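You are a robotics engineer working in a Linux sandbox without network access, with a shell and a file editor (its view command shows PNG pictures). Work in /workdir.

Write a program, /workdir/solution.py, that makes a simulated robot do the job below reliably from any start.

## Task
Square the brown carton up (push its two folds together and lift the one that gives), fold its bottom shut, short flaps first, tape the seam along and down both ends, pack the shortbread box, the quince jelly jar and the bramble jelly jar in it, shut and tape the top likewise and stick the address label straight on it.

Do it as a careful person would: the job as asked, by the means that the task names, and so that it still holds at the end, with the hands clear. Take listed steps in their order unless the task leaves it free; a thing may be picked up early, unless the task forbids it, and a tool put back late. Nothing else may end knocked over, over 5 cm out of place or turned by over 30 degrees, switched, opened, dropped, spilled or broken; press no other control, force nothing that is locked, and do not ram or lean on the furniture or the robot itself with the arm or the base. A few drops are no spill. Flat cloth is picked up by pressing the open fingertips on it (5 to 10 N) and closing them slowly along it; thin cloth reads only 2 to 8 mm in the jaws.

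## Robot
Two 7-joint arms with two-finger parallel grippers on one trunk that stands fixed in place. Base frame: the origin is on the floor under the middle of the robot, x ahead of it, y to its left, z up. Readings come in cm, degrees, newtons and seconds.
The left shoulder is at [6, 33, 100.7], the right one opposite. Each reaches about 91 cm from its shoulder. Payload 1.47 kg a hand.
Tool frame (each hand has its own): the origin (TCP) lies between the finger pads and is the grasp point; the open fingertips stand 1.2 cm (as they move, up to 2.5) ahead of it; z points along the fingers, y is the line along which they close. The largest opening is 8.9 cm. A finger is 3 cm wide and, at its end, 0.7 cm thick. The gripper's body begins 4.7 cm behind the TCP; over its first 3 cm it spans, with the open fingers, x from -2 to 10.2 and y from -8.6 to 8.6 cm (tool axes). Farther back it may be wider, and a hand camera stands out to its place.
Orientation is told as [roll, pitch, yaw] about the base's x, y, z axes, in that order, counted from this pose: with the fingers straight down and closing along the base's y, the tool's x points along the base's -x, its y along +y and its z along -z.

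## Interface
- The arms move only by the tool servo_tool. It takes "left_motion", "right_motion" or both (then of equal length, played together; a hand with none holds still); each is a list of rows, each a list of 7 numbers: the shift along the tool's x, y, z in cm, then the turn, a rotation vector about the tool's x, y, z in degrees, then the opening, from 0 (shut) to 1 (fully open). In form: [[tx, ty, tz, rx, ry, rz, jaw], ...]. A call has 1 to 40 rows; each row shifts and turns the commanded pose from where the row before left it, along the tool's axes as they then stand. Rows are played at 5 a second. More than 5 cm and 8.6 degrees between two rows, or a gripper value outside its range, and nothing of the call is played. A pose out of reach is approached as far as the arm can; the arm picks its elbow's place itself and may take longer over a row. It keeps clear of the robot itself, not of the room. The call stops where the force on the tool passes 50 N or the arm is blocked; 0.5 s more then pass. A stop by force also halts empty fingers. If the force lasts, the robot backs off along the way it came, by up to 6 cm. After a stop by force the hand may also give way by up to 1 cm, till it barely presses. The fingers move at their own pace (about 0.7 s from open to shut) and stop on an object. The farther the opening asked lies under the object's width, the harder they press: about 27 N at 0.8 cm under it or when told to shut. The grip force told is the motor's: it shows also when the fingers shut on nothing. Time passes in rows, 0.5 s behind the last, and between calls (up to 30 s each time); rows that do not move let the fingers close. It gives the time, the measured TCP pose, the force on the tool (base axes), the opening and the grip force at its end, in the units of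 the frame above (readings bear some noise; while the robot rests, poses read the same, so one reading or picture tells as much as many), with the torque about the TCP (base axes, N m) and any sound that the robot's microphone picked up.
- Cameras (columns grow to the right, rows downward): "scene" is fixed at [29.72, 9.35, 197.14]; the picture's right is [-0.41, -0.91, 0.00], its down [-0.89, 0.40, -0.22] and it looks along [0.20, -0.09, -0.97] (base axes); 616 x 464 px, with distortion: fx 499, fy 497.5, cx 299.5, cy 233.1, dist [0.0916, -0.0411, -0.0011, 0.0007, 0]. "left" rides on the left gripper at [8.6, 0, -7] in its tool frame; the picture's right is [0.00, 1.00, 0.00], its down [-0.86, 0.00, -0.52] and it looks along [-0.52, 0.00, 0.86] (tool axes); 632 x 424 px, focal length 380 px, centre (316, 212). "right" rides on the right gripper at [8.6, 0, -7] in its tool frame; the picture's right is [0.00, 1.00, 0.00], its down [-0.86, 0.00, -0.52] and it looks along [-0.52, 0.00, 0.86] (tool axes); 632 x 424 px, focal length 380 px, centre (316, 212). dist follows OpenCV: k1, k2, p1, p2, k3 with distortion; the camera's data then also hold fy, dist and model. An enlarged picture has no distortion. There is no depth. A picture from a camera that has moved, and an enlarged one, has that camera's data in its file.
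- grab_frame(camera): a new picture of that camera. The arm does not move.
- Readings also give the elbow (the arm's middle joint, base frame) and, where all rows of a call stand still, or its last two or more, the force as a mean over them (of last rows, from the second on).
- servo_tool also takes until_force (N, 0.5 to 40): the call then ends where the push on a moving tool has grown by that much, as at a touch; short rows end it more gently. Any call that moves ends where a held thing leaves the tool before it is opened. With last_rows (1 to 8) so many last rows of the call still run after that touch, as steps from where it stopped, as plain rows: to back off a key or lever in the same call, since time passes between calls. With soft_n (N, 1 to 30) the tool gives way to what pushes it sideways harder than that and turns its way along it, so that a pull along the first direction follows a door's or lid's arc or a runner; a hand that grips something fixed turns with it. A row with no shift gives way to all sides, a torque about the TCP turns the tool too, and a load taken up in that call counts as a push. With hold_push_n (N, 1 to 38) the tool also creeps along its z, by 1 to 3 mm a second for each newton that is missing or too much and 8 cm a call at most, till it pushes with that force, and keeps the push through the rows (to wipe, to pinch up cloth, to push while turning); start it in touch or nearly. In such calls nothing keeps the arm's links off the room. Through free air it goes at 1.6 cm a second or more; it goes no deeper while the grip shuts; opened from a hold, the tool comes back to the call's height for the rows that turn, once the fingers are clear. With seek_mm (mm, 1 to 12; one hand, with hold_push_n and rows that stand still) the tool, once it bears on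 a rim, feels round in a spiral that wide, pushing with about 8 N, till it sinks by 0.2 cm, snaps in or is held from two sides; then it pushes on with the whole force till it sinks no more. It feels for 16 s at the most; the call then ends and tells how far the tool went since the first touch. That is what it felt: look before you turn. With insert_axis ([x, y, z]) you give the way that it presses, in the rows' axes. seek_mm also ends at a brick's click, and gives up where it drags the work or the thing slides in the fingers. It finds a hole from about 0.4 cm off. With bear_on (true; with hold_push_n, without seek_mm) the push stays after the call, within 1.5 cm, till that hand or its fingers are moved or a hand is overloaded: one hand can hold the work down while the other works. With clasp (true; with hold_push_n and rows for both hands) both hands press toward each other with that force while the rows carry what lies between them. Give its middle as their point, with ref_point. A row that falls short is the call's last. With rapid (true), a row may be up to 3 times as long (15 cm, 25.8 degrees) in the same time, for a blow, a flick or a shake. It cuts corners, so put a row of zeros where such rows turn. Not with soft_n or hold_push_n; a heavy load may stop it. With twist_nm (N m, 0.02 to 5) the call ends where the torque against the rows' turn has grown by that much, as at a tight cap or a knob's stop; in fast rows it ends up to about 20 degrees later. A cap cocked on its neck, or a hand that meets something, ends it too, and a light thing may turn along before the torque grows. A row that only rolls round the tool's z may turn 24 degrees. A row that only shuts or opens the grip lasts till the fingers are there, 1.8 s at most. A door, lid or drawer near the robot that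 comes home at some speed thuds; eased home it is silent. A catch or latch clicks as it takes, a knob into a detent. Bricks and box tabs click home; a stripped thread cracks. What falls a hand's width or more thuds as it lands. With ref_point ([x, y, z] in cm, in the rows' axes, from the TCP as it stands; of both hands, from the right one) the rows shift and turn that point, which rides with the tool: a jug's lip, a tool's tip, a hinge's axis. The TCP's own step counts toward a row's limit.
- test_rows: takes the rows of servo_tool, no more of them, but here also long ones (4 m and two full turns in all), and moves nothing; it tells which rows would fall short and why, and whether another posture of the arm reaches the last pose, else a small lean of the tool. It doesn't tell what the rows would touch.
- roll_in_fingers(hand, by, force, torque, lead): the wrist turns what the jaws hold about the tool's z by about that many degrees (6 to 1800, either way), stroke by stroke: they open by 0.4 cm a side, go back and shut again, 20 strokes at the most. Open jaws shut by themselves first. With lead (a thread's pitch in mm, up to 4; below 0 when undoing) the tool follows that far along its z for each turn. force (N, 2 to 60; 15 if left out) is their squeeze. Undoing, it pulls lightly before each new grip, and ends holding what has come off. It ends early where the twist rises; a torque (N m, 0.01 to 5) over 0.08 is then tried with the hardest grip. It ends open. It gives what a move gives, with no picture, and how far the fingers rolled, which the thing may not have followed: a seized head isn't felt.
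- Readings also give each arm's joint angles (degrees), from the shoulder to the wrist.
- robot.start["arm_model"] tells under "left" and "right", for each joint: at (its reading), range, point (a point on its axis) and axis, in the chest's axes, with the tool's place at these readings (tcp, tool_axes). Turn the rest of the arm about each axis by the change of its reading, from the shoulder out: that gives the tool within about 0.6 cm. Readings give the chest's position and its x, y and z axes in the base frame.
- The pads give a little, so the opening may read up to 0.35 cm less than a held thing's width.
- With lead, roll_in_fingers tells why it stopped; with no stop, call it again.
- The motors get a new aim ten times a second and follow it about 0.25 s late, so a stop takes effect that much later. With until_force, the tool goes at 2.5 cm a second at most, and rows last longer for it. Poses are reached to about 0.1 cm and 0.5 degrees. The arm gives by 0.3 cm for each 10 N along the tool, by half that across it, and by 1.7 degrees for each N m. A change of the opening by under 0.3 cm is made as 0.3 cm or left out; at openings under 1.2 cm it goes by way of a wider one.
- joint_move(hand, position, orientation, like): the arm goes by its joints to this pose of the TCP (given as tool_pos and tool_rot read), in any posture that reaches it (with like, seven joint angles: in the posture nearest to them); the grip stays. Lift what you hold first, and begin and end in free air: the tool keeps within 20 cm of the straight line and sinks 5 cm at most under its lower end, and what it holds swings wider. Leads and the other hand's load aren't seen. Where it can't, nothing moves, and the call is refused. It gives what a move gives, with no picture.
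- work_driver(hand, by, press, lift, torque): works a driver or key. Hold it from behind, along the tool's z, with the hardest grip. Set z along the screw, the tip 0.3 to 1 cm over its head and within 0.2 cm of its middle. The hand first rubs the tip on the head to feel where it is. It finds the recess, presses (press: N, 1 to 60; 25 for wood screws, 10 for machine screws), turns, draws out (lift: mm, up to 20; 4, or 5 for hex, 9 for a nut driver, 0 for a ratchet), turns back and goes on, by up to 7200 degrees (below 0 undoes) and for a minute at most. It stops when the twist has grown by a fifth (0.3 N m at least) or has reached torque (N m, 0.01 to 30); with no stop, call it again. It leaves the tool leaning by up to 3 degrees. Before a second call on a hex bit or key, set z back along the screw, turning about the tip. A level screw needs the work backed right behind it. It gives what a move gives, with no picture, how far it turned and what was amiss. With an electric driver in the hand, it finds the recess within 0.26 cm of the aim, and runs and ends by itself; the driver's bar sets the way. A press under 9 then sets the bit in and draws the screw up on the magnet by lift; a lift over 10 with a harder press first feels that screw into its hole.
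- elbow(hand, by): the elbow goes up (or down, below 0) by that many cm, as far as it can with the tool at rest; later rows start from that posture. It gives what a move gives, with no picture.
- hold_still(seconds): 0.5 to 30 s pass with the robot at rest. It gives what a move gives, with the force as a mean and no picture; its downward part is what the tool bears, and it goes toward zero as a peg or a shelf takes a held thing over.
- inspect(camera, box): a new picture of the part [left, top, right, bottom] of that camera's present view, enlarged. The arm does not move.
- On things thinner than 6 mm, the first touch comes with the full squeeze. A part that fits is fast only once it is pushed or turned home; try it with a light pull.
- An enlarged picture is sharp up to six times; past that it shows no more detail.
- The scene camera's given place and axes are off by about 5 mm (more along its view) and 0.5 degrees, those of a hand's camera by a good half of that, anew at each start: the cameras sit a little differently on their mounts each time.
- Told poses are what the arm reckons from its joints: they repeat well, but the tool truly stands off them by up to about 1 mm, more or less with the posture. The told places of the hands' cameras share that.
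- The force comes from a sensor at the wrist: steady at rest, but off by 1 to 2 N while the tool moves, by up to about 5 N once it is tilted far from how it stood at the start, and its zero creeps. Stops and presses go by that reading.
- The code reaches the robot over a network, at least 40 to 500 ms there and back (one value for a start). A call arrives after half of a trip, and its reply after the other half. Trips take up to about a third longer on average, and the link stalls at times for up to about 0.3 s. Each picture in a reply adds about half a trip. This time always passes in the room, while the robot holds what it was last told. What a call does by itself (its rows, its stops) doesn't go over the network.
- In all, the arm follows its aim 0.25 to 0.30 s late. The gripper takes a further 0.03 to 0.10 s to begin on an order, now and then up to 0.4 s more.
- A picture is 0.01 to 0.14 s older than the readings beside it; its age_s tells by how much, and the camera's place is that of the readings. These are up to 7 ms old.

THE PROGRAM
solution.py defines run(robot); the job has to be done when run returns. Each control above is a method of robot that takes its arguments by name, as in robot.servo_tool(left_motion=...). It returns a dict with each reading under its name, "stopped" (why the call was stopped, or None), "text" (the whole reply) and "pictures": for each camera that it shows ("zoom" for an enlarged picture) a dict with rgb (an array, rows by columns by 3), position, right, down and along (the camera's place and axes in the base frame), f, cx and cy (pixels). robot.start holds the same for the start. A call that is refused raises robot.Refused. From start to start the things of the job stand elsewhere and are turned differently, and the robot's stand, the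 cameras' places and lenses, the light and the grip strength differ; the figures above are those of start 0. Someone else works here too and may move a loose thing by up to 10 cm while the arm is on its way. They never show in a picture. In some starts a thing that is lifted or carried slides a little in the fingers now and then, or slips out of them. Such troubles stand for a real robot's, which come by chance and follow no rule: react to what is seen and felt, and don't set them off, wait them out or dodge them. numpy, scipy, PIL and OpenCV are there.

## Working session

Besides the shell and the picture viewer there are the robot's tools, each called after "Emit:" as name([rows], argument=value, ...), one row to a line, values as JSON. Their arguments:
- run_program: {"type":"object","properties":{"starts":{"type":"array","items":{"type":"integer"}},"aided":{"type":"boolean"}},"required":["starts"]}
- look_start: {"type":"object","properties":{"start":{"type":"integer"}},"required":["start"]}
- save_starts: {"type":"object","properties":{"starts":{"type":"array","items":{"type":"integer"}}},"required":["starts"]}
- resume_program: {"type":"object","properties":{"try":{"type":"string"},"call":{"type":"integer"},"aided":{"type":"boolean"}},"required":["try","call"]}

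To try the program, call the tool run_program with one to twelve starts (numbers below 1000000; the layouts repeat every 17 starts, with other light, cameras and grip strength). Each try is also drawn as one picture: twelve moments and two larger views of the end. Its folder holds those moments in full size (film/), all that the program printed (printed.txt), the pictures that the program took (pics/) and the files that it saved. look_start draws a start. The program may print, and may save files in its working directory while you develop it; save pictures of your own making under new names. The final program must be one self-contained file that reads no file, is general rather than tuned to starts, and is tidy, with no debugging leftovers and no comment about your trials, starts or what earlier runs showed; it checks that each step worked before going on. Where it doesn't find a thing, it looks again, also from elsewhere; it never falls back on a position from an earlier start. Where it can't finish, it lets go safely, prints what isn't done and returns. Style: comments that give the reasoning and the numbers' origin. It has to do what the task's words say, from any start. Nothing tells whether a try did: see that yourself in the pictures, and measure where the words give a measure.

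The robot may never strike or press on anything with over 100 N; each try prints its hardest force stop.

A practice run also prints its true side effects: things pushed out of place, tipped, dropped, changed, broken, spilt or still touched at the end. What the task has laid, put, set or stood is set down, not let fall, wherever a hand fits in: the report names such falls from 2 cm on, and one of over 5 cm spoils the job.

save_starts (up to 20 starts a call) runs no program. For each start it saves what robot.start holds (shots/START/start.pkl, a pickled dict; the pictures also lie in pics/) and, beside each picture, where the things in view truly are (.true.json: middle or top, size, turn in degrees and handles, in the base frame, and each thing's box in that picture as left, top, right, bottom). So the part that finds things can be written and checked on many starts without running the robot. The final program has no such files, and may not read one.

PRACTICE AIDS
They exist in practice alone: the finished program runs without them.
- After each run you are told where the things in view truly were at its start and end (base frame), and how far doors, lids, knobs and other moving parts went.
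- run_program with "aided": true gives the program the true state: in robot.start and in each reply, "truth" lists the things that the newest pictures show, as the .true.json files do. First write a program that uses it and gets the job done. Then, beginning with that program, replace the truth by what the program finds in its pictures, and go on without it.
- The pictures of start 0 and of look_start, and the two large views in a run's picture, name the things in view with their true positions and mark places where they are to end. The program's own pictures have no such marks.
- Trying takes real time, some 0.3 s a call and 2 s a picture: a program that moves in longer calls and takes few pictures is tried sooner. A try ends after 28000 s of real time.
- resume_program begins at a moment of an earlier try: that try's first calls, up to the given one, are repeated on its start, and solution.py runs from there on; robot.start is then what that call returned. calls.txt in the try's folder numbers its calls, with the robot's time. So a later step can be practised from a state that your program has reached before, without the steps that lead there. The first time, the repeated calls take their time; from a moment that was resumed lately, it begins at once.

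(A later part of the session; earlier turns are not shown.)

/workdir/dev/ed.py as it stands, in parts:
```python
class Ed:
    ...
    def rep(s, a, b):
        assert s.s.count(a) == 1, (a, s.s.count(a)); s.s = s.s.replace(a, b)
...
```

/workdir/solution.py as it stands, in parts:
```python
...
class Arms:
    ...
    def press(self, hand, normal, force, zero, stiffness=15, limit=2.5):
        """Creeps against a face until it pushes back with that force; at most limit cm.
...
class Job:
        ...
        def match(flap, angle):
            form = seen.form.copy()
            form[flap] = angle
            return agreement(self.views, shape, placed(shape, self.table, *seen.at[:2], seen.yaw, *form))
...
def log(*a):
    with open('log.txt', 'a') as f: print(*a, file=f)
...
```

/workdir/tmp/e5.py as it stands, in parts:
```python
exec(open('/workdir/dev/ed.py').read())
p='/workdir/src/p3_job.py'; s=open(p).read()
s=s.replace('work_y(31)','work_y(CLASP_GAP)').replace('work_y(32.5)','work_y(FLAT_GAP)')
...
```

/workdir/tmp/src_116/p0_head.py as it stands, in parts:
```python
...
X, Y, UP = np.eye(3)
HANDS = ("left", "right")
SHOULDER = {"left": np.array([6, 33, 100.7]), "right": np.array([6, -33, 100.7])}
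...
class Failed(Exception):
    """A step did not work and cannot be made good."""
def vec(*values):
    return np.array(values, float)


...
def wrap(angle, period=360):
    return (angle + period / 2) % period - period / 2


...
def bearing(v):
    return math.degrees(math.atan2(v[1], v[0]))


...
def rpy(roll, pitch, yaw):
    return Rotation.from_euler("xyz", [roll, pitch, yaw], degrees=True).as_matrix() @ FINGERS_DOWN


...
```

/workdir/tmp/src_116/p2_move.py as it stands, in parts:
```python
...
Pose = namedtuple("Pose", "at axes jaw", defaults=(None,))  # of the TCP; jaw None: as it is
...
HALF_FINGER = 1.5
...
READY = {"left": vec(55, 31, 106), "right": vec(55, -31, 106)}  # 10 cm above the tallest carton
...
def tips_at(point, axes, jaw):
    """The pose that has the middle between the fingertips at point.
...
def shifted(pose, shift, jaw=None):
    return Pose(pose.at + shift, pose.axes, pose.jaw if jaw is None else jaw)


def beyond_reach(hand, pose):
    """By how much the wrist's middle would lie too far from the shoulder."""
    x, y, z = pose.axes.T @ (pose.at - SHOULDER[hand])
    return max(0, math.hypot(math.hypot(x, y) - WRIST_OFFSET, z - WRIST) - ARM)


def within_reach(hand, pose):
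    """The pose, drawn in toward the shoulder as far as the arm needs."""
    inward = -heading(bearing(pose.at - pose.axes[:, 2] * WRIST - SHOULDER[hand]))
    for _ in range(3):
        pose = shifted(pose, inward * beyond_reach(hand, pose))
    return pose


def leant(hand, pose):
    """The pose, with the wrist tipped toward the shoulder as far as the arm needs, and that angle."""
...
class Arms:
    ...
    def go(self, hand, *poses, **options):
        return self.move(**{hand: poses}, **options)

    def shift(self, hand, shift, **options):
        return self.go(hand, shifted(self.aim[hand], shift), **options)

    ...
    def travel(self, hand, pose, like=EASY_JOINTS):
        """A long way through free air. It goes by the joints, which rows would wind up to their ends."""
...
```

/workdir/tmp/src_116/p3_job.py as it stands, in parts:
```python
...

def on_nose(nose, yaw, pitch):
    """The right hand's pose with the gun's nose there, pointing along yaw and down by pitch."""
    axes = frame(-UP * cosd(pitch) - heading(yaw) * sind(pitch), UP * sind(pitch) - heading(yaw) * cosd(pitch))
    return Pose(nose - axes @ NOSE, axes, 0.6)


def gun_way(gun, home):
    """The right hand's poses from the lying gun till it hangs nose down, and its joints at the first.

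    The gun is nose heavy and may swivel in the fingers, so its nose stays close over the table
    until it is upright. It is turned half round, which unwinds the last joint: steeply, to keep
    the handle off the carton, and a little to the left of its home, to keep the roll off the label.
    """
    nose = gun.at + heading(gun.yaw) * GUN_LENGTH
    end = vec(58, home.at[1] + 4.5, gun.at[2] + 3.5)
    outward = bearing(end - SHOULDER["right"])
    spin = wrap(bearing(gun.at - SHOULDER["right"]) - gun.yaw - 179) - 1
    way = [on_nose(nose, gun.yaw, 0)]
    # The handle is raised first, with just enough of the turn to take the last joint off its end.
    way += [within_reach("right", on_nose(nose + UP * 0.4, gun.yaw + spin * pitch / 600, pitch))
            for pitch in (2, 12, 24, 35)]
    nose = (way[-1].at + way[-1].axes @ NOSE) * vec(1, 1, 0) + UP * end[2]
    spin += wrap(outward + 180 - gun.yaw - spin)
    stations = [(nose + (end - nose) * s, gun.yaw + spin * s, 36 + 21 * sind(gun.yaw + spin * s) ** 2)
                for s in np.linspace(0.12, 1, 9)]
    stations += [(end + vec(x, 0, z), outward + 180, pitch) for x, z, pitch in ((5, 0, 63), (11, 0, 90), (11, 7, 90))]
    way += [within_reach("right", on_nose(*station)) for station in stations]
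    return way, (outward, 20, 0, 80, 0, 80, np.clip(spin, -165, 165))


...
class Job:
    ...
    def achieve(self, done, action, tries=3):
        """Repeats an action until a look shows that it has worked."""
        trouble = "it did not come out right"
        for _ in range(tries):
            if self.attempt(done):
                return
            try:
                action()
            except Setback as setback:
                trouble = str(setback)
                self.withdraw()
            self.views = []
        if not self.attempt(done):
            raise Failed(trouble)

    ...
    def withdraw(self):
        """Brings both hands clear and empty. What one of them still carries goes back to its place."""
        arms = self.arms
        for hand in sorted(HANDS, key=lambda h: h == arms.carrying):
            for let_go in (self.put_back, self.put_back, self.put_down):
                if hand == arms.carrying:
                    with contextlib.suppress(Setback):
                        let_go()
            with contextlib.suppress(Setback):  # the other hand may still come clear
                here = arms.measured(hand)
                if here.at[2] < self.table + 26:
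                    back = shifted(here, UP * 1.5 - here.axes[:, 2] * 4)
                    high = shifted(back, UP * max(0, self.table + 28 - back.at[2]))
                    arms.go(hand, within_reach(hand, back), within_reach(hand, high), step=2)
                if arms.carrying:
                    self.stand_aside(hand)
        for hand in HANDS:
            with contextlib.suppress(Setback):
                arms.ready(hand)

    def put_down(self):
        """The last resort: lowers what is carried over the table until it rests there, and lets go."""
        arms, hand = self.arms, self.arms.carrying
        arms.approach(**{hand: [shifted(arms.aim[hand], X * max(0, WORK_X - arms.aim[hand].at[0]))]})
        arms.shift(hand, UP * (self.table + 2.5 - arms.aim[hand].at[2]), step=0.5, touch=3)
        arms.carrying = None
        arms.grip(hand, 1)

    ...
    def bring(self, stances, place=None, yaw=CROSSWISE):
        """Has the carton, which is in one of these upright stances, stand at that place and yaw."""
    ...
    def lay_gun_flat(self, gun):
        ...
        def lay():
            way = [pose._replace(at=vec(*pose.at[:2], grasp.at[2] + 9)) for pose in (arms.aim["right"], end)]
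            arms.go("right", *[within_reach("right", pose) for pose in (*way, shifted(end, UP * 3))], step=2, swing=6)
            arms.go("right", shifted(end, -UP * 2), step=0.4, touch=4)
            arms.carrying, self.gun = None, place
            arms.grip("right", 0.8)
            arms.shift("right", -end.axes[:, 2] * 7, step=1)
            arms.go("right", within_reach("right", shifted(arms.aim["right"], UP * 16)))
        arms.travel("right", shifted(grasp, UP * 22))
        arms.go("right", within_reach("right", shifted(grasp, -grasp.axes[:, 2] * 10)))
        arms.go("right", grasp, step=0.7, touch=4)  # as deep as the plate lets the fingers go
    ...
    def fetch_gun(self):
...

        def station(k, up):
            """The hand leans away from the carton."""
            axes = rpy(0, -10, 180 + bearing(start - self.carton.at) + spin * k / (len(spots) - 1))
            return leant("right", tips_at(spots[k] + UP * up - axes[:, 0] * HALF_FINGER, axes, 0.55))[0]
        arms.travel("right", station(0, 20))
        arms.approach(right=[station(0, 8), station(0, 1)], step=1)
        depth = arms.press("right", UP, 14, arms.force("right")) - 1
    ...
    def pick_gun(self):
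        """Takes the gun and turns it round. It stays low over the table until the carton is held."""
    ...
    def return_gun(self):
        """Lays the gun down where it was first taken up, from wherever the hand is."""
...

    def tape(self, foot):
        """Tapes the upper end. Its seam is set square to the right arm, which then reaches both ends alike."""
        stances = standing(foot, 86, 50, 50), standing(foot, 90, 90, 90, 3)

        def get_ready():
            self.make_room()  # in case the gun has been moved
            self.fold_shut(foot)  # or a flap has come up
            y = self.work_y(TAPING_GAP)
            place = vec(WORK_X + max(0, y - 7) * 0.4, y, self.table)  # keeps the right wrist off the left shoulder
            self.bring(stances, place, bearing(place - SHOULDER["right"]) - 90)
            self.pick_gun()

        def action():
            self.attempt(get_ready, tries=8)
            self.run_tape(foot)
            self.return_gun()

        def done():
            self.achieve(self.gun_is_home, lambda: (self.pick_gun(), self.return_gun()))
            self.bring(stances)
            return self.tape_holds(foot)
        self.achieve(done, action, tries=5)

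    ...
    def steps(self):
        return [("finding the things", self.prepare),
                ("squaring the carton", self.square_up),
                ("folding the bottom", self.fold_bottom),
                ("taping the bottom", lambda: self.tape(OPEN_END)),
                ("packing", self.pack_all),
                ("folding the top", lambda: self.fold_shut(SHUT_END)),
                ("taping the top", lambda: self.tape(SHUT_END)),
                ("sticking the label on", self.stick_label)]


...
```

```bash
cd /workdir; src/lg 116:215 505 640 j | grep -v "FIT card" | cut -c1-220 | head -110
```

```text
505 [1170] run_tape:1759 R 44.7,28.3,89.0 F 1,-1,-3 w2.2 j 59,70,21,80,34,-75,-114
506 [1171] bear:1689 R 44.8,28.0,89.1 F -0,2,-4 w2.2 j 58,69,22,81,33,-75,-113 heard: rip
507 [1172] bear:1689 R 44.8,28.0,89.1 F -2,4,-3 w2.2 j 58,69,22,81,33,-75,-113
508 [1173] run_tape:1763 R 44.7,27.9,88.1 F -2,4,-4 w2.2 j 58,70,21,81,33,-75,-112 heard: rip
509 [1174] run_tape:1763 R 44.8,27.9,87.1 F -2,5,-3 w2.2 j 59,72,21,79,32,-75,-111
510 [1178] run_tape:1768 R 47.4,23.9,94.7 F 0,0,-4 w2.2 j 47,58,29,95,29,-76,-90 heard: rip
511 [1180] run_tape:1768 R 48.9,21.6,97.0 F 0,1,-4 w2.2 j 40,54,34,101,27,-76,-82
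512 [1182] run_tape:1768 R 49.6,20.3,98.0 F 0,1,-4 w2.2 j 37,52,35,104,25,-76,-76 heard: snap
513 [1184] run_tape:1772 R 45.9,26.2,92.7 F 1,-1,-4 w2.2 j 52,63,26,89,31,-76,-97
514 [1189] run_tape:1775 L 52.1,51.2,112.0 F -0,0,0 w8.9 j -38,-11,12,110,13,64,-30
515 [1194] run_tape:1776 R 57.3,7.8,114.6 F 1,-1,-4 w2.2 j 1,24,54,121,24,-54,-44
516 [1196] return_gun:1651 R 65.9,-22.5,116.1 F 1,-0,-4 w2.2 j -34,7,44,134,-2,-49,-4
517 [1198] return_gun:1654 R 66.0,-22.6,99.4 F 1,-1,0 w0.0 j -26,38,41,134,-3,-72,-23 heard: thud stopped in row 8 (right hand): the held thing left the tool
!!  Dropped the right hand lost what it held ['return_gun:1654', 'go:578', 'move:555', 'note:519']
518 [1200] withdraw:881 R 62.0,-23.3,102.0 F 1,-1,0 w0.0 j -30,28,43,144,-2,-73,-18
519 [1202] withdraw:886 L 55.0,30.9,106.0 F -0,1,-0 w8.9 j -5,2,8,99,-0,78,3
520 [1206] withdraw:886 R 54.9,-31.1,106.0 F 0,-0,-0 w0.0 j -7,2,10,99,-0,79,3
521 [1211] find_gun:1492 R 62.0,-26.9,97.1 F -0,-1,0 w0.0 j -6,19,15,93,-5,69,-175
522 [1212] find_gun:1492 R 62.0,-26.9,97.2 F -0,-0,0 w8.9 j -6,19,15,93,-5,69,-175
523 PIC v523_right find_gun:1493
   FIT red lv5.0 [] -> [73.5, -19.0] 44.7 [] m0.00
524 [1218] overviews:781 R 46.8,-30.0,113.0 F 0,-1,0 w8.9 j 10,-45,-4,147,-13,34,14
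525 PIC v525_right overviews:781
526 [1220] overviews:781 R 55.0,-31.0,106.1 F 0,-1,0 w8.9 j 4,2,-1,99,0,79,2
   FIT gun lv2.9 [0.0, 0.0, 3.0] -> [69.94, -24.8] 113.9 [0.8, -2.0, 2.9] m0.11
   FIT gun lv5.3 [-90.0, 22.0, 5.0] -> [69.05, -27.08] 184.9 [-95.7, 18.2, 5.3] m0.33
   FIT gun lv5.3 [-90.0, 0.0, 5.0] -> [59.79, -27.91] 2.2 [-90.3, 8.3, 5.4] m0.42
   FIT gun lv5.9 [90.0, 7.0, 6.0] -> [62.14, -27.7] -0.2 [93.4, 25.1, 5.8] m0.42
   FIT gun lv6.1 [90.0, -20.0, 6.0] -> [62.18, -27.59] 5.8 [92.8, -41.4, 5.9] m0.45
527 [1224] search_gun:1516 R 52.2,-33.7,101.5 F 1,-1,0 w8.9 j 3,-25,-1,152,54,11,-41
528 PIC v528_right search_gun:1516
529 [1227] search_gun:1516 R 55.0,-31.1,106.1 F 0,-1,0 w8.9 j 1,2,2,99,-0,79,2
530 [1230] search_gun:1516 R 52.2,-22.9,101.3 F 1,-1,0 w8.9 j -5,-23,18,148,-48,16,52
531 PIC v531_right search_gun:1516
532 [1232] search_gun:1516 R 55.0,-31.1,106.1 F 0,-1,-0 w8.9 j -2,2,4,99,-0,79,2
   FIT gun lv2.9 [0.0, 0.0, 3.0] -> [62.33, -28.08] 139.1 [-1.4, -6.4, 3.0] m0.14
   FIT gun lv5.3 [-90.0, 22.0, 5.0] -> [62.05, -27.99] 0.2 [-93.0, 34.3, 5.3] m0.44
   FIT gun lv5.3 [-90.0, 0.0, 5.0] -> [47.02, -26.57] -13.0 [-104.5, -10.6, 5.1] m0.19
   FIT gun lv5.9 [90.0, 7.0, 6.0] -> [62.1, -28.27] -2.1 [85.0, 16.1, 5.6] m0.32
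   FIT gun lv6.1 [90.0, -20.0, 6.0] -> [62.01, -28.13] 4.6 [87.5, -5.6, 5.6] m0.27
533 [1240] lay_gun_flat:1555 R 62.0,-27.9,103.9 F -0,-0,0 w8.9 j -43,72,113,78,-75,116,-138
534 [1241] lay_gun_flat:1556 R 62.0,-28.1,91.8 F -0,-1,-0 w8.9 j -49,83,107,93,-82,107,-134
535 [1246] lay_gun_flat:1557 R 62.0,-28.0,82.2 F -0,-1,0 w8.9 j -52,90,99,99,-89,99,-133 stopped in row 15 (right hand): the force on the tool changed by as much as was asked; the commanded pose now lies on the row's lin
536 [1249] lay_gun_flat:1558 R 62.1,-28.1,82.4 F 0,0,3 w5.8 j -52,90,99,99,-88,99,-134
537 [1253] lay:1549 R 64.9,-19.7,90.8 F 0,0,-4 w5.8 j -21,101,137,55,-91,124,-175 right hand out of reach, approached as far as the arm can: row 15 (row 15: joint 7 at its end (1 is at the shoulder); short by 1.0 cm and 
538 [1254] lay:1549 R 64.9,-19.8,90.8 F -0,0,-4 w5.8 j -21,101,137,55,-90,124,-175 right hand out of reach, approached as far as the arm can: row 1 (row 1: joint 7 at its end (1 is at the shoulder); short by 1.8 cm and 6
539 [1255] lay:1549 R 64.9,-19.8,90.8 F -0,-0,-4 w5.8 j -21,101,137,55,-90,124,-175 right hand out of reach, approached as far as the arm can: row 1 (row 1: joint 7 at its end (1 is at the shoulder); short by 1.5 cm and 
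!!  Setback the arm met something or fell short ['lay_gun_flat:1563', 'lay:1549', 'go:578', 'move:568']
540 [1256] stand_aside:770 L 48.0,51.1,111.0 F -0,1,0 w8.9 j -1,-12,-21,108,-1,74,-22
541 [1258] lay:1549 R 64.8,-19.8,90.7 F -0,0,-4 w5.8 j -20,102,140,55,-93,125,-175 right hand out of reach, approached as far as the arm can: row 2 (row 2: joint 7 at its end (1 is at the shoulder); short by 1.0 cm and 5
542 [1259] lay:1549 R 64.8,-19.7,90.7 F -0,-0,-4 w5.8 j -20,102,140,55,-93,125,-175 right hand out of reach, approached as far as the arm can: row 1 (row 1: joint 7 at its end (1 is at the shoulder); short by 1.7 cm and 
543 [1260] lay:1549 R 64.8,-19.8,90.6 F -0,-0,-4 w5.8 j -21,101,137,55,-90,124,-175 right hand out of reach, approached as far as the arm can: row 1 (row 1: joint 7 at its end (1 is at the shoulder); short by 1.5 cm and 
544 [1261] lay:1549 R 64.8,-19.8,90.8 F -0,-0,-4 w5.8 j -21,101,137,55,-90,124,-175 right hand out of reach, approached as far as the arm can: row 2 (row 2: joint 7 at its end (1 is at the shoulder); short by 1.0 cm and 
545 [1262] lay:1549 R 64.8,-19.7,90.8 F -0,-0,-4 w5.8 j -21,101,137,55,-90,124,-175 right hand out of reach, approached as far as the arm can: row 1 (row 1: joint 7 at its end (1 is at the shoulder); short by 1.9 cm and 
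546 [1263] lay:1549 R 64.8,-19.7,90.8 F -0,-0,-4 w5.8 j -21,101,137,55,-90,124,-175 right hand out of reach, approached as far as the arm can: row 1 (row 1: joint 7 at its end (1 is at the shoulder); short by 1.5 cm and 
547 [1264] put_down:891 R 64.8,-19.7,90.8 F -0,-0,-4 w5.8 j -21,101,137,55,-90,124,-175
548 [1266] put_down:892 R 64.6,-19.9,87.3 F -0,-0,-4 w5.8 j -25,104,131,59,-87,120,-175 right hand out of reach, approached as far as the arm can: row 8 (row 8: joint 7 at its end (1 is at the shoulder); short by 0.3 cm 
549 [1268] put_down:892 R 64.6,-19.9,86.9 F -0,-0,-4 w5.8 j -24,106,134,59,-89,121,-175 right hand out of reach, approached as far as the arm can: row 2 (row 2: joint 7 at its end (1 is at the shoulder); short by 0.3 cm 
550 [1269] put_down:892 R 64.5,-19.9,86.4 F -0,-0,-4 w5.8 j -24,106,133,60,-90,120,-175 right hand out of reach, approached as far as the arm can: row 2 (row 2: joint 7 at its end (1 is at the shoulder); short by 0.3 cm 
551 [1270] withdraw:881 R 64.6,-20.1,86.9 F -0,0,-5 w5.8 j -24,105,133,59,-89,121,-176 right hand out of reach, approached as far as the arm can: row 1 (row 1: joint 7 at its end (1 is at the shoulder); short by 1.3 cm a
552 [1271] withdraw:881 R 64.8,-20.3,87.2 F -0,-0,-4 w5.8 j -24,105,134,58,-89,121,-176 right hand out of reach, approached as far as the arm can: row 1 (row 1: joint 7 at its end (1 is at the shoulder); short by 1.0 cm 
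553 [1272] withdraw:881 R 64.8,-20.6,87.5 F -0,0,-4 w5.8 j -24,104,134,57,-88,121,-176 right hand out of reach, approached as far as the arm can: row 1 (row 1: joint 7 at its end (1 is at the shoulder); short by 0.9 cm a
554 [1273] withdraw:886 L 55.1,30.9,106.0 F -0,0,-0 w8.9 j 9,2,-7,99,0,79,2
555 [1278] withdraw:886 R 55.0,-31.0,106.0 F 0,-0,-4 w5.8 j -17,2,20,99,-1,79,3
556 [1283] find_gun:1492 R 62.1,-26.8,97.2 F -0,-0,-4 w5.8 j -6,19,14,93,-5,69,-175
557 [1284] find_gun:1492 R 62.0,-26.9,97.1 F 0,-0,-4 w5.8 j -6,18,14,93,-5,69,-175
558 PIC v558_right find_gun:1493
   FIT red lv5.0 [] -> [75.0, -12.5] 8.7 [] m0.00
559 [1290] overviews:781 R 46.8,-30.0,113.0 F 1,-1,-4 w5.4 j 10,-45,-4,147,-13,34,14
560 [1291] overviews:781 R 46.8,-30.0,113.0 F 1,-1,-4 w5.4 j 10,-45,-4,147,-13,34,14
561 PIC v561_right overviews:781
562 [1293] overviews:781 R 55.0,-31.0,106.0 F -0,-0,-4 w5.4 j 4,2,-2,99,0,79,2
   FIT gun lv2.9 [0.0, 0.0, 3.0] -> [62.14, -23.88] 97.1 [0.3, 0.4, 2.9] m0.28
   FIT gun lv5.3 [-90.0, 22.0, 5.0] -> [55.65, -40.23] 177.5 [-90.3, 25.1, 5.3] m0.30
   FIT gun lv5.3 [-90.0, 0.0, 5.0] -> [39.95, -33.03] 94.1 [-84.5, -6.1, 5.4] m0.38
   FIT gun lv5.9 [90.0, 7.0, 6.0] -> [56.57, -39.58] 194.2 [93.8, 12.9, 5.9] m0.26
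   FIT gun lv6.1 [90.0, -20.0, 6.0] -> [50.57, -24.56] 83.5 [90.0, -23.4, 6.0] m0.23
563 REFUSED joint_move ['search_gun:1516', 'find_gun:1497'] it found no way there; nothing moved
564 [1298] search_gun:1516 R 55.0,-31.0,111.9 F 0,-1,-5 w5.4 j 4,3,-2,88,0,89,2
565 REFUSED joint_move ['search_gun:1516', 'find_gun:1497'] it found no way there; nothing moved
566 [1299] search_gun:1516 R 55.0,-31.0,112.0 F 0,-0,-4 w5.4 j 4,3,-2,88,0,89,2
567 REFUSED joint_move ['search_gun:1516', 'find_gun:1497'] it found no way there; nothing moved
!!  Setback the right arm finds no way: it found no way there; nothing moved ['find_gun:1497', 'search_gun:1516', 'look:761', 'travel:625']
568 [1302] stand_aside:770 L 48.1,50.9,111.0 F -0,0,0 w8.9 j -3,-12,-20,108,-0,74,-22
569 [1310] lay:1549 R 66.2,-18.9,84.7 F -1,0,-5 w5.4 j 6,60,-9,49,36,97,137
570 [1313] lay:1550 R 67.7,-18.8,82.8 F -0,0,-2 w5.4 j 4,69,-7,35,36,101,140 stopped in row 9 (right hand): the force on the tool changed by as much as was asked; the commanded pose now lies on the row's line, as far alo
571 [1314] lay:1552 R 67.7,-18.9,82.7 F 0,-1,-0 w7.1 j 4,69,-7,36,36,101,139
572 [1316] lay:1553 R 68.1,-19.5,83.9 F -0,-1,-0 w7.1 j 2,75,-6,24,35,106,142 right hand out of reach, approached as far as the arm can: row 2 (row 2: the arm is stretched; short by 0.6 cm and 0.0 degrees)
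573 [1317] lay:1553 R 68.1,-19.6,84.1 F -0,-1,-1 w7.1 j 2,75,-6,23,35,106,143 right hand out of reach, approached as far as the arm can: row 1 (row 1: the arm is stretched; short by 0.7 cm and 0.0 degrees)
574 [1318] lay:1553 R 68.1,-19.7,84.1 F -0,-0,-1 w7.1 j 1,74,-4,24,34,106,143 right hand out of reach, approached as far as the arm can: row 1 (row 1: the arm is stretched; short by 0.6 cm and 0.0 degrees)
575 [1321] withdraw:881 R 62.1,-21.5,102.0 F -0,-0,-0 w7.1 j 1,44,-5,49,33,112,143
576 [1322] withdraw:886 L 55.1,30.8,106.0 F 0,0,0 w8.9 j 8,2,-6,99,0,79,2
577 [1326] withdraw:886 R 55.0,-31.0,106.0 F -0,-1,-0 w7.1 j -2,2,4,99,0,79,2
578 [1330] find_gun:1492 R 59.0,-26.5,97.1 F 0,-0,0 w7.1 j -7,13,15,101,-4,67,-175
579 [1332] find_gun:1492 R 59.0,-26.5,97.1 F 0,-1,0 w8.9 j -7,13,15,101,-4,67,-175
580 PIC v580_right find_gun:1493
   FIT red lv5.0 [] -> [57.21, -28.99] 9.0 [] m0.93
581 [1340] find_gun:1492 R 56.0,-29.1,97.1 F -0,-0,-0 w8.9 j 25,6,-21,109,3,65,174
582 PIC v582_right find_gun:1493
   FIT red lv5.0 [] -> [57.18, -28.96] 8.6 [] m1.00
583 [1346] gun_is_home:1804 R 55.0,-31.0,106.1 F -0,-0,-0 w8.9 j 16,2,-14,99,1,79,2
584 [1350] find_gun:1492 R 56.0,-29.1,97.2 F -0,-0,-0 w8.9 j 29,6,-26,109,3,65,174
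585 PIC v585_right find_gun:1493
   FIT red lv5.0 [] -> [57.18, -28.99] 8.8 [] m1.00
586 [1352] pick_gun:1605 R 60.0,-28.6,84.1 F -0,-0,0 w5.4 j 27,24,-25,110,13,49,167
587 [1356] pick_gun:1606 R 59.9,-28.5,77.1 F -0,-1,-0 w5.4 j 25,32,-22,111,18,40,164
588 [1358] pick_gun:1607 R 59.9,-28.5,77.1 F 0,0,-0 w2.2 j 25,32,-22,111,18,40,164
589 PIC v589_right see_handle:1632
   HANDLE [1.87, -2.35, 8.7] None
590 [1366] pick_gun:1613 R 69.9,-20.5,98.3 F 1,-0,-3 w2.2 j 32,21,-28,127,-20,-31,23
```

```bash
cd /workdir; ls runs/116_start222 | head -80 | tr '\n' ' '; python dev/mont.py 2 0.9 runs/116_start222/v534_right.png runs/116_start222/v560_right.png runs/116_start222/v531_right.png runs/116_start222/v551_right.png; cat src/x12.py src/x11.py | head -90
```

```text
calls.txt film film.png log.txt pics printed.txt solution.py state1.txt state2.txt state3.txt state4.txt state5.txt state6.txt v004_left.json v004_left.png v007_right.json v007_right.png v010_left.json v010_left.png v021_left.json v021_left.png v031_left.json v031_left.png v034_left.json v034_left.png v038_right.json v038_right.png v054_left.json v054_left.png v058_right.json v058_right.png v061_left.json v061_left.png v064_right.json v064_right.png v067_left.json v067_left.png v070_right.json v070_right.png v092_left.json v092_left.png v096_right.json v096_right.png v107_left.json v107_left.png v111_right.json v111_right.png v120_left.json v120_left.png v124_right.json v124_right.png v151_left.json v151_left.png v155_right.json v155_right.png v158_left.json v158_left.png v161_right.json v161_right.png v172_left.json v172_left.png v176_right.json v176_right.png v179_right.json v179_right.png v183_right.json v183_right.png v185_right.json v185_right.png v196_right.json v196_right.png v251_right.json v251_right.png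 v254_left.json v254_left.png v257_right.json v257_right.png v268_left.json v268_left.png v272_right.json def run(robot):
    global SPY
    SPY = Spy(robot); job = Job(SPY); arms = job.arms
    job.attempt(job.survey)
    for k in range(14):
        log('==== cycle', k)
        try:
            job.attempt(lambda: (job.pick_gun(), job.return_gun()), tries=3)
        except Failed as e: print('FAILED', k, e); break
    job.withdraw()
Job.work_y = lambda self, b: max(self.gun.at[1] + (10 if self.label.at[0] > 70 else 5) + b, -5)
```

View /workdir/tmp/m.png

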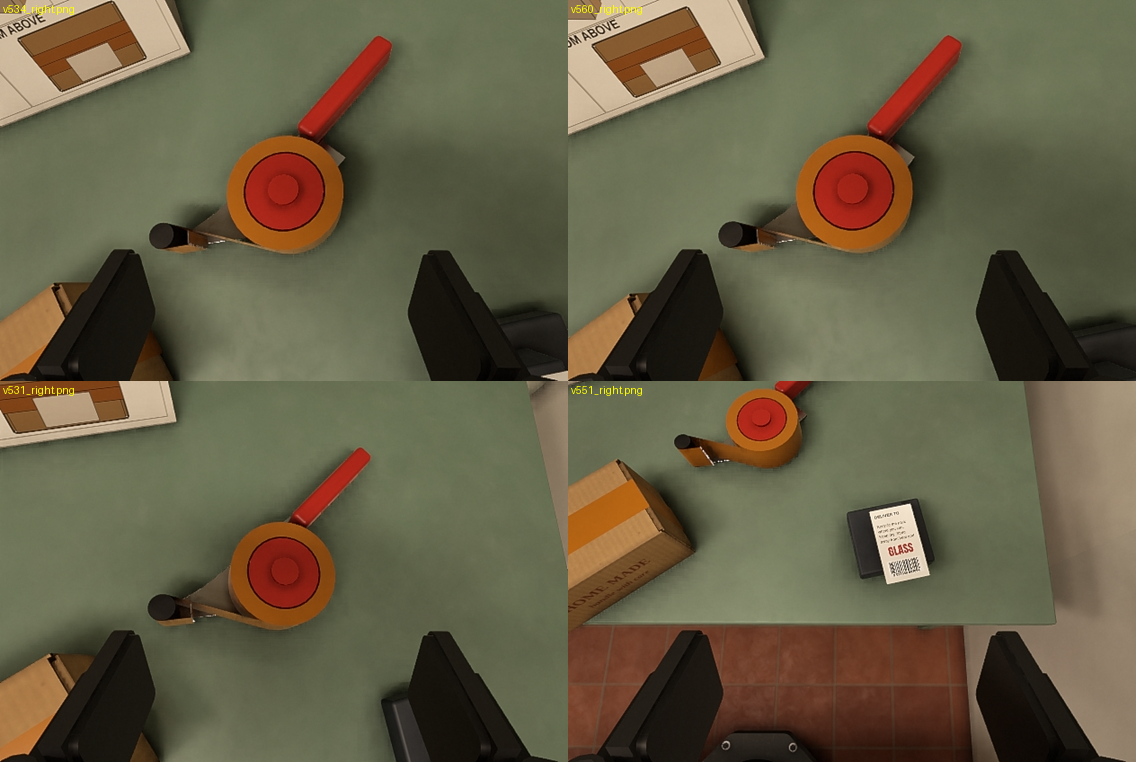

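```bash
cd /workdir; python - <<'EOF'
exec(open('/workdir/dev/ed.py').read())
with Ed('p3_job.py') as rep:
    # A
    rep('''
        def station(k, up):
            """The hand leans away from the carton."""
            axes = rpy(0, -10, 180 + bearing(start - self.carton.at) + spin * k / (len(spots) - 1))
            return leant("right", tips_at(spots[k] + UP * up - axes[:, 0] * HALF_FINGER, axes, 0.55))[0]
''', '''        # The hand leans away from the carton, or toward the shoulder if its reach needs that. Both
        # fingertips have to be level either way: the roll overhangs the plate, and one alone tips it.
        yaw, lean = bearing(start - self.carton.at), -10
        if beyond_reach("right", Pose(start + UP * 3, rpy(0, lean, 180 + yaw))):
            yaw = bearing(start - SHOULDER["right"])
            lean = 5 + leant("right", Pose(start + UP * 3, rpy(0, 0, 180 + yaw)))[1]

        def station(k, up):
            axes = rpy(0, lean, 180 + yaw + spin * k / (len(spots) - 1))
            middle = spots[k] + UP * up + axes[:, 0] * math.copysign(HALF_FINGER, lean)
            return within_reach("right", tips_at(middle, axes, 0.55))
''')
    # B
    rep('''    return way, (outward, 20, 0, 80, 0, 80, np.clip(spin, -165, 165))
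''', '''    return way, reaching_down(outward, spin)
''')
    rep('''def on_nose(nose, yaw, pitch):''', '''def reaching_down(outward, spin):
    """The joints of an arm that points outward, with the elbow up and the last joint turned by about spin."""
    return outward, 20, 0, 80, 0, 80, np.clip(spin, -165, 165)


def on_nose(nose, yaw, pitch):''')
    rep('''            arms.shift("right", -end.axes[:, 2] * 7, step=1)
            arms.go("right", within_reach("right", shifted(arms.aim["right"], UP * 16)))
        arms.travel("right", shifted(grasp, UP * 22))
''', '''            arms.go("right", within_reach("right", shifted(arms.aim["right"], -end.axes[:, 2] * 7)), step=1)
            arms.go("right", within_reach("right", shifted(arms.aim["right"], UP * 16)))
        # The last joint begins on the side of its range where it has to end; the tilt turns it by half as much.
        outward, gain = bearing(gun.at - SHOULDER["right"]), side * tilt / 2
        spin = wrap(outward - yaw - 180 + gain) - gain + yaw - gun.yaw
        arms.travel("right", shifted(grasp, UP * 22), reaching_down(outward, spin))
''')
    # C
    rep('''            except Setback as setback:
                trouble = str(setback)
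                self.withdraw()
            self.views = []
''', '''            except Setback as setback:
                trouble = self.start_afresh(setback)
            self.views = []
''')
    rep('''                trouble = str(setback)
                self.views = []
                self.withdraw()
        raise Failed(trouble)
''', '''                trouble = self.start_afresh(setback)
        raise Failed(trouble)

    def start_afresh(self, setback):
        """Clears the way for another try, and returns what the trouble was."""
        self.views = []
        self.withdraw()
        if self.arms.carrying:
            raise Failed(f"{setback}, and the {self.arms.carrying} hand cannot set down what it holds")
        return str(setback)
''')
    rep('''        arms = self.arms
        for hand in sorted(HANDS, key=lambda h: h == arms.carrying):
            for let_go in (self.put_back, self.put_back, self.put_down):
                if hand == arms.carrying:
                    with contextlib.suppress(Setback):
                        let_go()
''', '''        arms = self.arms
        for hand in sorted(HANDS, key=lambda h: h == arms.carrying):
            for let_go in (self.put_back, self.put_back, self.unwind, self.put_back, self.unwind, self.put_down):
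                if hand == arms.carrying:
                    with contextlib.suppress(Setback):
                        let_go()
''')
    rep('''    def put_down(self):
''', '''    def unwind(self):
        """Takes a carrying arm's joints off their ends, so high that what it holds swings over everything."""
        hand = self.arms.carrying
        here = self.arms.aim[hand]
        with contextlib.suppress(Setback):  # a joint at its end makes it fall short
            self.arms.go(hand, within_reach(hand, here._replace(at=vec(*here.at[:2], self.table + 38))))
        if self.arms.carrying:
            self.arms.travel(hand, Pose(READY[hand] + UP * 6, rpy(0, 0, 180)))

    def put_down(self):
''')
    # D
    rep('''    def tape(self, foot):
''', '''    def put_gun_away(self):
        self.achieve(self.gun_is_home, lambda: (self.pick_gun(), self.return_gun()))

    def tape(self, foot):
''')
    rep('''            self.achieve(self.gun_is_home, lambda: (self.pick_gun(), self.return_gun()))
            self.bring(stances)
''', '''            with contextlib.suppress(Failed):  # the carton can still be finished; the last step tries again
                self.put_gun_away()
            self.bring(stances)
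''')
    rep('''                ("sticking the label on", self.stick_label)]''', '''                ("sticking the label on", self.stick_label),
                ("putting the tape gun back", self.put_gun_away)]''')
EOF
awk 'length>120' src/p*.py; src/mk from=116:222:6; cat src/x9.py src/x10.py | head -60
```

```text
116_start222 call 431
def run(robot):
    global SPY
    SPY = Spy(robot); job = Job(SPY); job.steps(); arms = job.arms
    job.withdraw()
    for side, spin, dx in CASES:
        job.find_gun(); job.gun_home = job.gun_home or job.gun
        g = job.gun; p = gun_way(g, g)[0][0]
        arms.go("right", shifted(p, UP * 7)); arms.go("right", p, step=1); arms.grip("right", 0); p = p._replace(jaw=0)
        R = turn(UP, spin) @ turn(heading(g.yaw), side * 80)
        R = turn(np.cross(heading(g.yaw + spin), UP), 8 if side < 0 else 3) @ R
        q = Pose(vec(dx, p.at[1] + 5, job.table + 14), R @ p.axes)
        arms.go("right", shifted(p, UP * 14), Pose(q.at, turn(UP, spin) @ p.axes), q, step=2, swing=6)
        arms.go("right", shifted(q, -UP * (9.3 if side > 0 else 7)), step=1)
        arms.grip("right", 0.4); arms.shift("right", -q.axes[:, 2] * 10, step=3); arms.shift("right", UP * 22); arms.ready("right")
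        log('==== case', side, spin)
        try: job.achieve(job.gun_is_home, lambda: (job.pick_gun(), job.return_gun()))
        except Failed as e: print('FAILED', e)
        job.withdraw()
CASES = [(1, -95, 58), (1, -80, 60)]
def run(robot):
    global SPY
    SPY = Spy(robot); job = Job(SPY); job.steps(); arms = job.arms
    job.gun_home = job.gun; q = arms.aim["right"]
    arms.grip("right", 0.4); arms.shift("right", -q.axes[:, 2] * 10, step=3); arms.shift("right", UP * 22); arms.ready("right")
    try: job.achieve(job.gun_is_home, lambda: (job.pick_gun(), job.return_gun()))
    except Failed as e: print('FAILED', e)
    job.withdraw()
```

Emit:
resume_program(try="116_start222", call=520)

```text
start 222: the program ran to its end; ended at 1655 s after 208 calls; force stops 0; side effects: none; picture: runs/117_start222/film.png
truly, at the start (base frame, cm): brown carton middle [61.6, 18.0, 74.2], turned -82.0 degrees; shortbread box middle [65.6, 47.2, 76.2], turned 8.0 degrees; brown carton inside top [57.7, 17.4, 80.3], turned -82.0 degrees; quince jelly jar middle [61.3, 36.7, 77.0], turned 139.0 degrees; bramble jelly jar middle [77.8, 28.8, 77.0], turned 150.0 degrees; address label middle [61.9, -36.2, 81.5], turned -78.0 degrees; brown carton back bottom flap middle [55.7, 5.0, 75.0], turned to 0.0 degrees (shut 90.0, open 0.0); brown carton back wall middle [63.2, 6.1, 75.0], turned to 178.0 degrees (shut 90.0, open 0.0); brown carton front bottom flap middle [54.0, 16.9, 74.2], turned to 0.0 degrees (shut 90.0, open 0.0); brown carton back top flap middle [70.8, 7.1, 75.0], turned to 0.0 degrees (shut 90.0, open 0.0); red tape gun middle [71.9, -18.8, 76.9], turned 5.0 degrees; brown carton left bottom flap middle [53.8, 21.4, 74.8], turned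 to 0.0 degrees (shut 90.0, open 0.0); label stand middle [64.5, -35.6, 77.7], turned -78.0 degrees; brown carton left wall middle [60.9, 22.4, 74.8], turned to 2.0 degrees (shut 90.0, open 0.0); brown carton front top flap middle [69.1, 19.0, 74.2], turned to 0.0 degrees (shut 90.0, open 0.0)
truly, at the end (base frame, cm): brown carton middle [67.8, 9.7, 78.7], turned -90.0 degrees; address label middle [58.6, 9.4, 83.5], turned 0.0 degrees; brown carton left top flap middle [61.7, 17.3, 82.9], turned to 89.7 degrees (shut 90.0, open 0.0); brown carton left wall middle [61.6, 20.3, 78.7], turned to 89.7 degrees (shut 90.0, open 0.0); label stand middle [64.5, -35.6, 77.7], turned -78.0 degrees; brown carton back top flap middle [58.5, 9.6, 83.3], turned to 90.1 degrees (shut 90.0, open 0.0); brown carton front top flap middle [64.8, 9.7, 83.3], turned to 90.1 degrees (shut 90.0, open 0.0); brown carton back wall middle [55.5, 9.6, 78.7], turned to 90.3 degrees (shut 90.0, open 0.0); red tape gun middle [71.2, -17.7, 76.9], turned 7.0 degrees; brown carton right top flap middle [61.7, 2.0, 82.9], turned to 89.7 degrees (shut 90.0, open 0.0); brown carton right wall middle [61.7, -1.1, 78.7], turned to 89.7 degrees (shut 90.0, open 0.0)
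truly, parts that move: brown carton back bottom flap turns from 90 (shut) to 0 (open) degrees: 0 at the start, 0 to 91.4 on the way, 90 at the end; brown carton back wall turns from 90 (shut) to 0 (open) degrees: 178 at the start, 45 to 178 on the way, 90.3 at the end; brown carton front bottom flap turns from 90 (shut) to 0 (open) degrees: 0 at the start, 0 to 90.5 on the way, 90 at the end; brown carton back top flap turns from 90 (shut) to 0 (open) degrees: 0 at the start, -4.8 to 90.5 on the way, 90.1 at the end; brown carton left bottom flap turns from 90 (shut) to 0 (open) degrees: 0 at the start, 0 to 114.1 on the way, 89.6 at the end; brown carton left wall turns from 90 (shut) to 0 (open) degrees: 2 at the start, 2 to 135 on the way, 89.7 at the end; brown carton front top flap turns from 90 (shut) to 0 (open) degrees: 0 at the start, -0.8 to 91.8 on the way, 90.1 at the end; brown carton left top flap turns from 90 (shut) to 0 (open) degrees: 0 at the start, -3.7 to 114.9 on the way, 89.7 at the end
The carton is packed, taped and labelled.
```

```bash
cd /workdir; src/lg 117 431 500 j | grep -v "FIT card" | grep -v PIC | cut -c1-170 | head -70
```

```text
432 [1212] find_gun:1511 R 61.4,-21.4,97.1 F 0,-0,0 w0.0 j 5,19,8,92,-3,69,-171
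433 [1214] find_gun:1511 R 61.4,-21.4,97.1 F -0,-0,-0 w8.9 j 5,19,8,93,-3,69,-171
   FIT red lv5.0 [] -> [68.23, -21.04] 4.8 [] m0.17
435 [1219] overviews:786 R 46.8,-30.0,113.0 F 0,-0,-0 w8.9 j 10,-45,-4,147,-13,33,14
437 [1222] overviews:786 R 55.0,-31.0,106.0 F -0,-0,-0 w8.9 j 3,2,-0,100,-0,78,2
   FIT gun lv2.9 [0.0, 0.0, 3.0] -> [81.41, -17.12] 138.8 [1.5, 1.4, 2.6] m0.67
   FIT gun lv5.3 [-90.0, 22.0, 5.0] -> [79.62, -17.67] 150.3 [-84.7, 14.0, 5.3] m0.48
   FIT gun lv5.3 [-90.0, 0.0, 5.0] -> [80.23, -18.13] 133.9 [-80.3, -6.3, 5.4] m0.51
   FIT gun lv5.9 [90.0, 7.0, 6.0] -> [78.56, -18.31] -78.8 [89.2, -2.1, 5.9] m0.30
   FIT gun lv6.1 [90.0, -20.0, 6.0] -> [78.1, -17.76] 44.3 [90.9, -23.4, 6.1] m0.23
438 [1226] search_gun:1535 R 71.4,-23.2,101.4 F 0,-0,0 w8.9 j 40,15,-30,112,53,10,-28
440 [1229] search_gun:1535 R 55.0,-31.0,106.1 F 0,0,-0 w8.9 j 6,2,-4,99,0,78,2
441 [1231] search_gun:1535 R 71.5,-12.4,101.1 F -0,-0,-0 w8.9 j 42,20,-24,102,-42,24,51
443 [1234] search_gun:1535 R 55.0,-31.0,106.0 F -0,-0,0 w8.9 j 7,2,-4,100,0,78,2
   FIT gun lv2.9 [0.0, 0.0, 3.0] -> [81.11, -17.09] 138.3 [-1.0, -0.5, 2.9] m0.78
   FIT gun lv5.3 [-90.0, 22.0, 5.0] -> [81.96, -18.73] 151.4 [-80.5, 23.3, 5.3] m0.34
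   FIT gun lv5.3 [-90.0, 0.0, 5.0] -> [80.66, -17.56] 149.0 [-77.8, 13.5, 5.1] m0.27
   FIT gun lv5.9 [90.0, 7.0, 6.0] -> [81.45, -17.81] 150.1 [85.8, 1.2, 6.2] m0.25
   FIT gun lv6.1 [90.0, -20.0, 6.0] -> [80.73, -16.73] 147.4 [83.5, -3.5, 5.9] m0.26
444 [1240] fetch_gun:1600 R 72.1,-19.6,98.5 F 0,-0,-0 w8.9 j -22,22,33,109,-59,11,62
446 [1243] fetch_gun:1600 R 55.0,-30.9,106.0 F -0,-1,-0 w8.9 j -2,2,4,99,-0,79,3
   FIT red lv5.0 [] -> [92.66, -23.61] 138.6 [] m0.91
447 [1245] fetch_gun:1618 R 79.4,-17.4,102.1 F -0,-1,-0 w8.9 j 11,45,3,50,-2,64,1
448 [1247] fetch_gun:1618 R 79.4,-17.5,102.1 F -0,-0,-0 w4.9 j 11,45,3,50,-2,64,1
449 [1255] fetch_gun:1619 R 81.7,-17.1,83.2 F 0,-0,-0 w4.9 j 11,57,2,61,-3,42,1
450 [1256] fetch_gun:1620 R 81.7,-17.0,82.7 F 0,-0,0 w4.9 j 11,57,2,61,-3,41,1
451 [1257] fetch_gun:1620 R 81.7,-17.1,82.3 F 0,-0,-0 w4.9 j 11,58,2,61,-3,40,1
452 [1258] fetch_gun:1620 R 81.7,-17.0,82.1 F -2,-1,4 w4.9 j 11,58,2,61,-3,40,1
453 [1260] fetch_gun:1620 R 81.9,-17.0,82.1 F -4,-1,8 w4.9 j 11,58,2,61,-3,40,1
454 [1260] fetch_gun:1620 R 81.9,-17.0,82.1 F -4,-2,11 w5.0 j 11,58,2,61,-3,40,1
!!  Setback what was to be pressed gave way ['gun_is_home:1831', 'find_gun:1518', 'fetch_gun:1620', 'press:605']
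455 [1264] withdraw:891 R 79.7,-17.6,102.1 F 0,-1,-1 w4.9 j 10,44,3,52,-2,62,1
456 [1266] withdraw:896 R 54.9,-31.0,106.0 F -0,-0,-0 w4.9 j 3,2,-1,99,0,78,2
457 [1268] find_gun:1511 R 71.4,-18.9,97.1 F 0,-0,-0 w4.9 j 12,45,-0,51,0,84,7
458 [1269] find_gun:1511 R 71.4,-18.9,97.1 F 0,-0,-0 w8.9 j 12,45,-0,52,0,84,7
   FIT red lv5.0 [] -> [66.0, -17.5] 144.9 [] m0.00
460 [1273] overviews:786 R 46.8,-30.0,113.0 F 0,-1,-0 w8.9 j 6,-45,-1,147,-8,33,10
462 [1276] overviews:786 R 55.0,-31.0,106.0 F -0,-0,0 w8.9 j 3,2,-1,99,0,78,2
   FIT gun lv2.9 [0.0, 0.0, 3.0] -> [81.19, -17.14] 138.6 [2.2, 1.6, 2.7] m0.65
   FIT gun lv5.3 [-90.0, 22.0, 5.0] -> [79.47, -17.69] 149.7 [-85.7, 13.8, 5.3] m0.47
   FIT gun lv5.3 [-90.0, 0.0, 5.0] -> [79.41, -18.31] 129.2 [-85.7, -3.1, 5.4] m0.45
   FIT gun lv5.9 [90.0, 7.0, 6.0] -> [78.33, -18.32] -79.0 [89.0, -1.5, 5.9] m0.29
   FIT gun lv6.1 [90.0, -20.0, 6.0] -> [78.06, -17.88] 40.2 [92.4, -12.7, 6.1] m0.23
463 [1280] search_gun:1535 R 71.2,-23.1,101.3 F 0,-1,-0 w8.9 j 39,15,-29,113,52,9,-28
465 [1283] search_gun:1535 R 54.9,-31.0,106.0 F 0,0,-0 w8.9 j 7,2,-5,100,0,78,2
466 [1285] search_gun:1535 R 71.3,-12.4,101.2 F -1,-0,-1 w8.9 j 43,20,-25,102,-42,24,50
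468 [1288] search_gun:1535 R 55.0,-31.0,106.0 F -0,-0,0 w8.9 j 4,2,-1,99,0,78,2
   FIT gun lv2.9 [0.0, 0.0, 3.0] -> [80.88, -17.13] 138.1 [-1.6, -0.5, 2.8] m0.80
   FIT gun lv5.3 [-90.0, 22.0, 5.0] -> [81.69, -18.69] 151.1 [-79.4, 23.6, 5.3] m0.34
   FIT gun lv5.3 [-90.0, 0.0, 5.0] -> [80.21, -17.62] 148.8 [-77.7, 13.3, 5.2] m0.26
   FIT gun lv5.9 [90.0, 7.0, 6.0] -> [80.92, -17.93] 150.6 [87.8, 0.9, 6.3] m0.25
   FIT gun lv6.1 [90.0, -20.0, 6.0] -> [80.46, -16.87] 148.0 [85.0, -3.6, 5.9] m0.26
469 [1294] fetch_gun:1600 R 71.9,-19.6,98.5 F -0,-0,-1 w8.9 j -23,21,34,110,-58,11,61
471 [1298] fetch_gun:1600 R 54.9,-31.1,106.0 F 0,-0,-0 w8.9 j -1,2,3,100,-0,78,2
   FIT red lv5.0 [] -> [92.42, -23.69] 138.6 [] m0.89
472 [1300] fetch_gun:1618 R 79.0,-17.6,102.1 F 0,-0,-1 w8.9 j 11,44,2,50,-2,65,0
473 [1301] fetch_gun:1618 R 79.0,-17.6,102.1 F -0,-0,-1 w4.9 j 11,44,2,51,-2,65,0
474 [1310] fetch_gun:1619 R 81.5,-17.1,83.2 F 0,-0,0 w4.9 j 11,57,2,60,-2,43,1
475 [1311] fetch_gun:1620 R 81.5,-17.1,82.7 F -0,-0,-0 w4.9 j 11,57,2,60,-2,42,1
476 [1312] fetch_gun:1620 R 81.5,-17.1,82.1 F -0,-0,-0 w4.9 j 11,58,2,60,-2,42,1
477 [1313] fetch_gun:1620 R 81.6,-17.1,82.1 F -2,-1,4 w4.9 j 11,58,2,60,-2,42,1
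478 [1314] fetch_gun:1620 R 81.7,-17.1,82.1 F -4,-1,8 w4.9 j 11,58,2,60,-2,42,1
479 [1315] fetch_gun:1620 R 81.7,-17.1,82.1 F -4,-1,12 w5.0 j 11,58,2,60,-2,41,1
!!  Setback what was to be pressed gave way ['gun_is_home:1831', 'find_gun:1518', 'fetch_gun:1620', 'press:605']
480 [1318] withdraw:891 R 79.4,-17.6,102.1 F 0,-0,0 w4.9 j 11,44,2,52,-2,63,0
481 [1321] withdraw:896 R 55.0,-30.9,106.0 F 0,-0,-0 w4.9 j 4,2,-2,99,0,79,2
482 [1324] find_gun:1511 R 71.4,-19.0,97.2 F -0,-0,-0 w4.9 j 13,45,-2,52,1,84,7
483 [1326] find_gun:1511 R 71.4,-19.0,97.2 F 0,-0,-0 w8.9 j 13,45,-2,52,1,84,7
   FIT red lv5.0 [] -> [66.0, -17.5] 144.9 [] m0.00
485 [1329] overviews:786 R 46.7,-30.0,113.0 F 0,-0,-0 w8.9 j 6,-45,-1,147,-8,33,10
```

```bash
cd /workdir; grep -l "gave way" runs/1[01]*/log.txt | head -20; grep -h "gave way" runs/1[01]*/log.txt | cut -c1-150 | sed -E 's/:[0-9]+//g' | sort | uniq -c; grep -n "\.press(" runs/116_start222/solution.py | cut -c1-130
python - <<'EOF'
import glob,re,collections
res=collections.defaultdict(list)
for d in glob.glob('/workdir/runs/11[46]_start*'):
    src=open(d+'/solution.py').read().split('\n')
    lines={i+1:l.strip() for i,l in enumerate(src) if '.press(' in l}
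    prev=None;n=0
    for l in open(d+'/log.txt'):
        m=re.match(r'\d+ \[\d+\] (\S+):(\d+) ([LR]) ',l)
        if not m: continue
        key=(m[1],int(m[2]),m[3])
        if key==prev: n+=1
        else:
            if prev and prev[1] in lines: res[(prev[0],lines[prev[1]][:60],prev[2])].append(n)
            prev=key;n=1
for k,v in res.items(): print(k,sorted(collections.Counter(v).items()))
EOF
```

```text
runs/116_start222/log.txt
runs/117_start222/log.txt
      1 !!  Failed what was to be pressed gave way ['attempt', 'done', 'achieve', 'attempt']
      6 !!  Setback what was to be pressed gave way ['gun_is_home', 'find_gun', 'fetch_gun', 'press']
1061:        arms.press("left", UP, 7, arms.force("left"))
1200:        depth = {hand: arms.press(hand, UP, 8, arms.force(hand)) - 1 for hand in HANDS}
1592:        depth = arms.press("right", UP, 14, arms.force("right")) - 1
1689:            gone = arms.press("right", ahead * normal[0] + UP * normal[1], force, zero, stiffness)
1703:            arms.press("left", UP, force, left_zero)
1705:            arms.press("left", UP, force, left_zero)
1917:            arms.press("left", UP, 8, zero)
('place_flat', 'depth = {hand: arms.press(hand, UP, 8, arms.force(hand)) - 1', 'L') [(3, 13), (4, 12)]
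('place_flat', 'depth = {hand: arms.press(hand, UP, 8, arms.force(hand)) - 1', 'R') [(2, 9), (3, 10), (4, 5), (5, 1)]
('hold', 'arms.press("left", UP, force, left_zero)', 'L') [(1, 54), (2, 7), (3, 83), (4, 7)]
('bear', 'gone = arms.press("right", ahead * normal[0] + UP * normal[1', 'R') [(1, 127), (2, 79), (3, 27), (4, 38), (5, 6)]
('dab', 'arms.press("left", UP, 8, zero)', 'L') [(1, 45), (2, 155), (3, 44), (4, 5), (5, 1), (6, 1), (8, 1), (9, 1)]
('fetch_gun', 'depth = arms.press("right", UP, 14, arms.force("right")) - 1', 'R') [(5, 4)]
```

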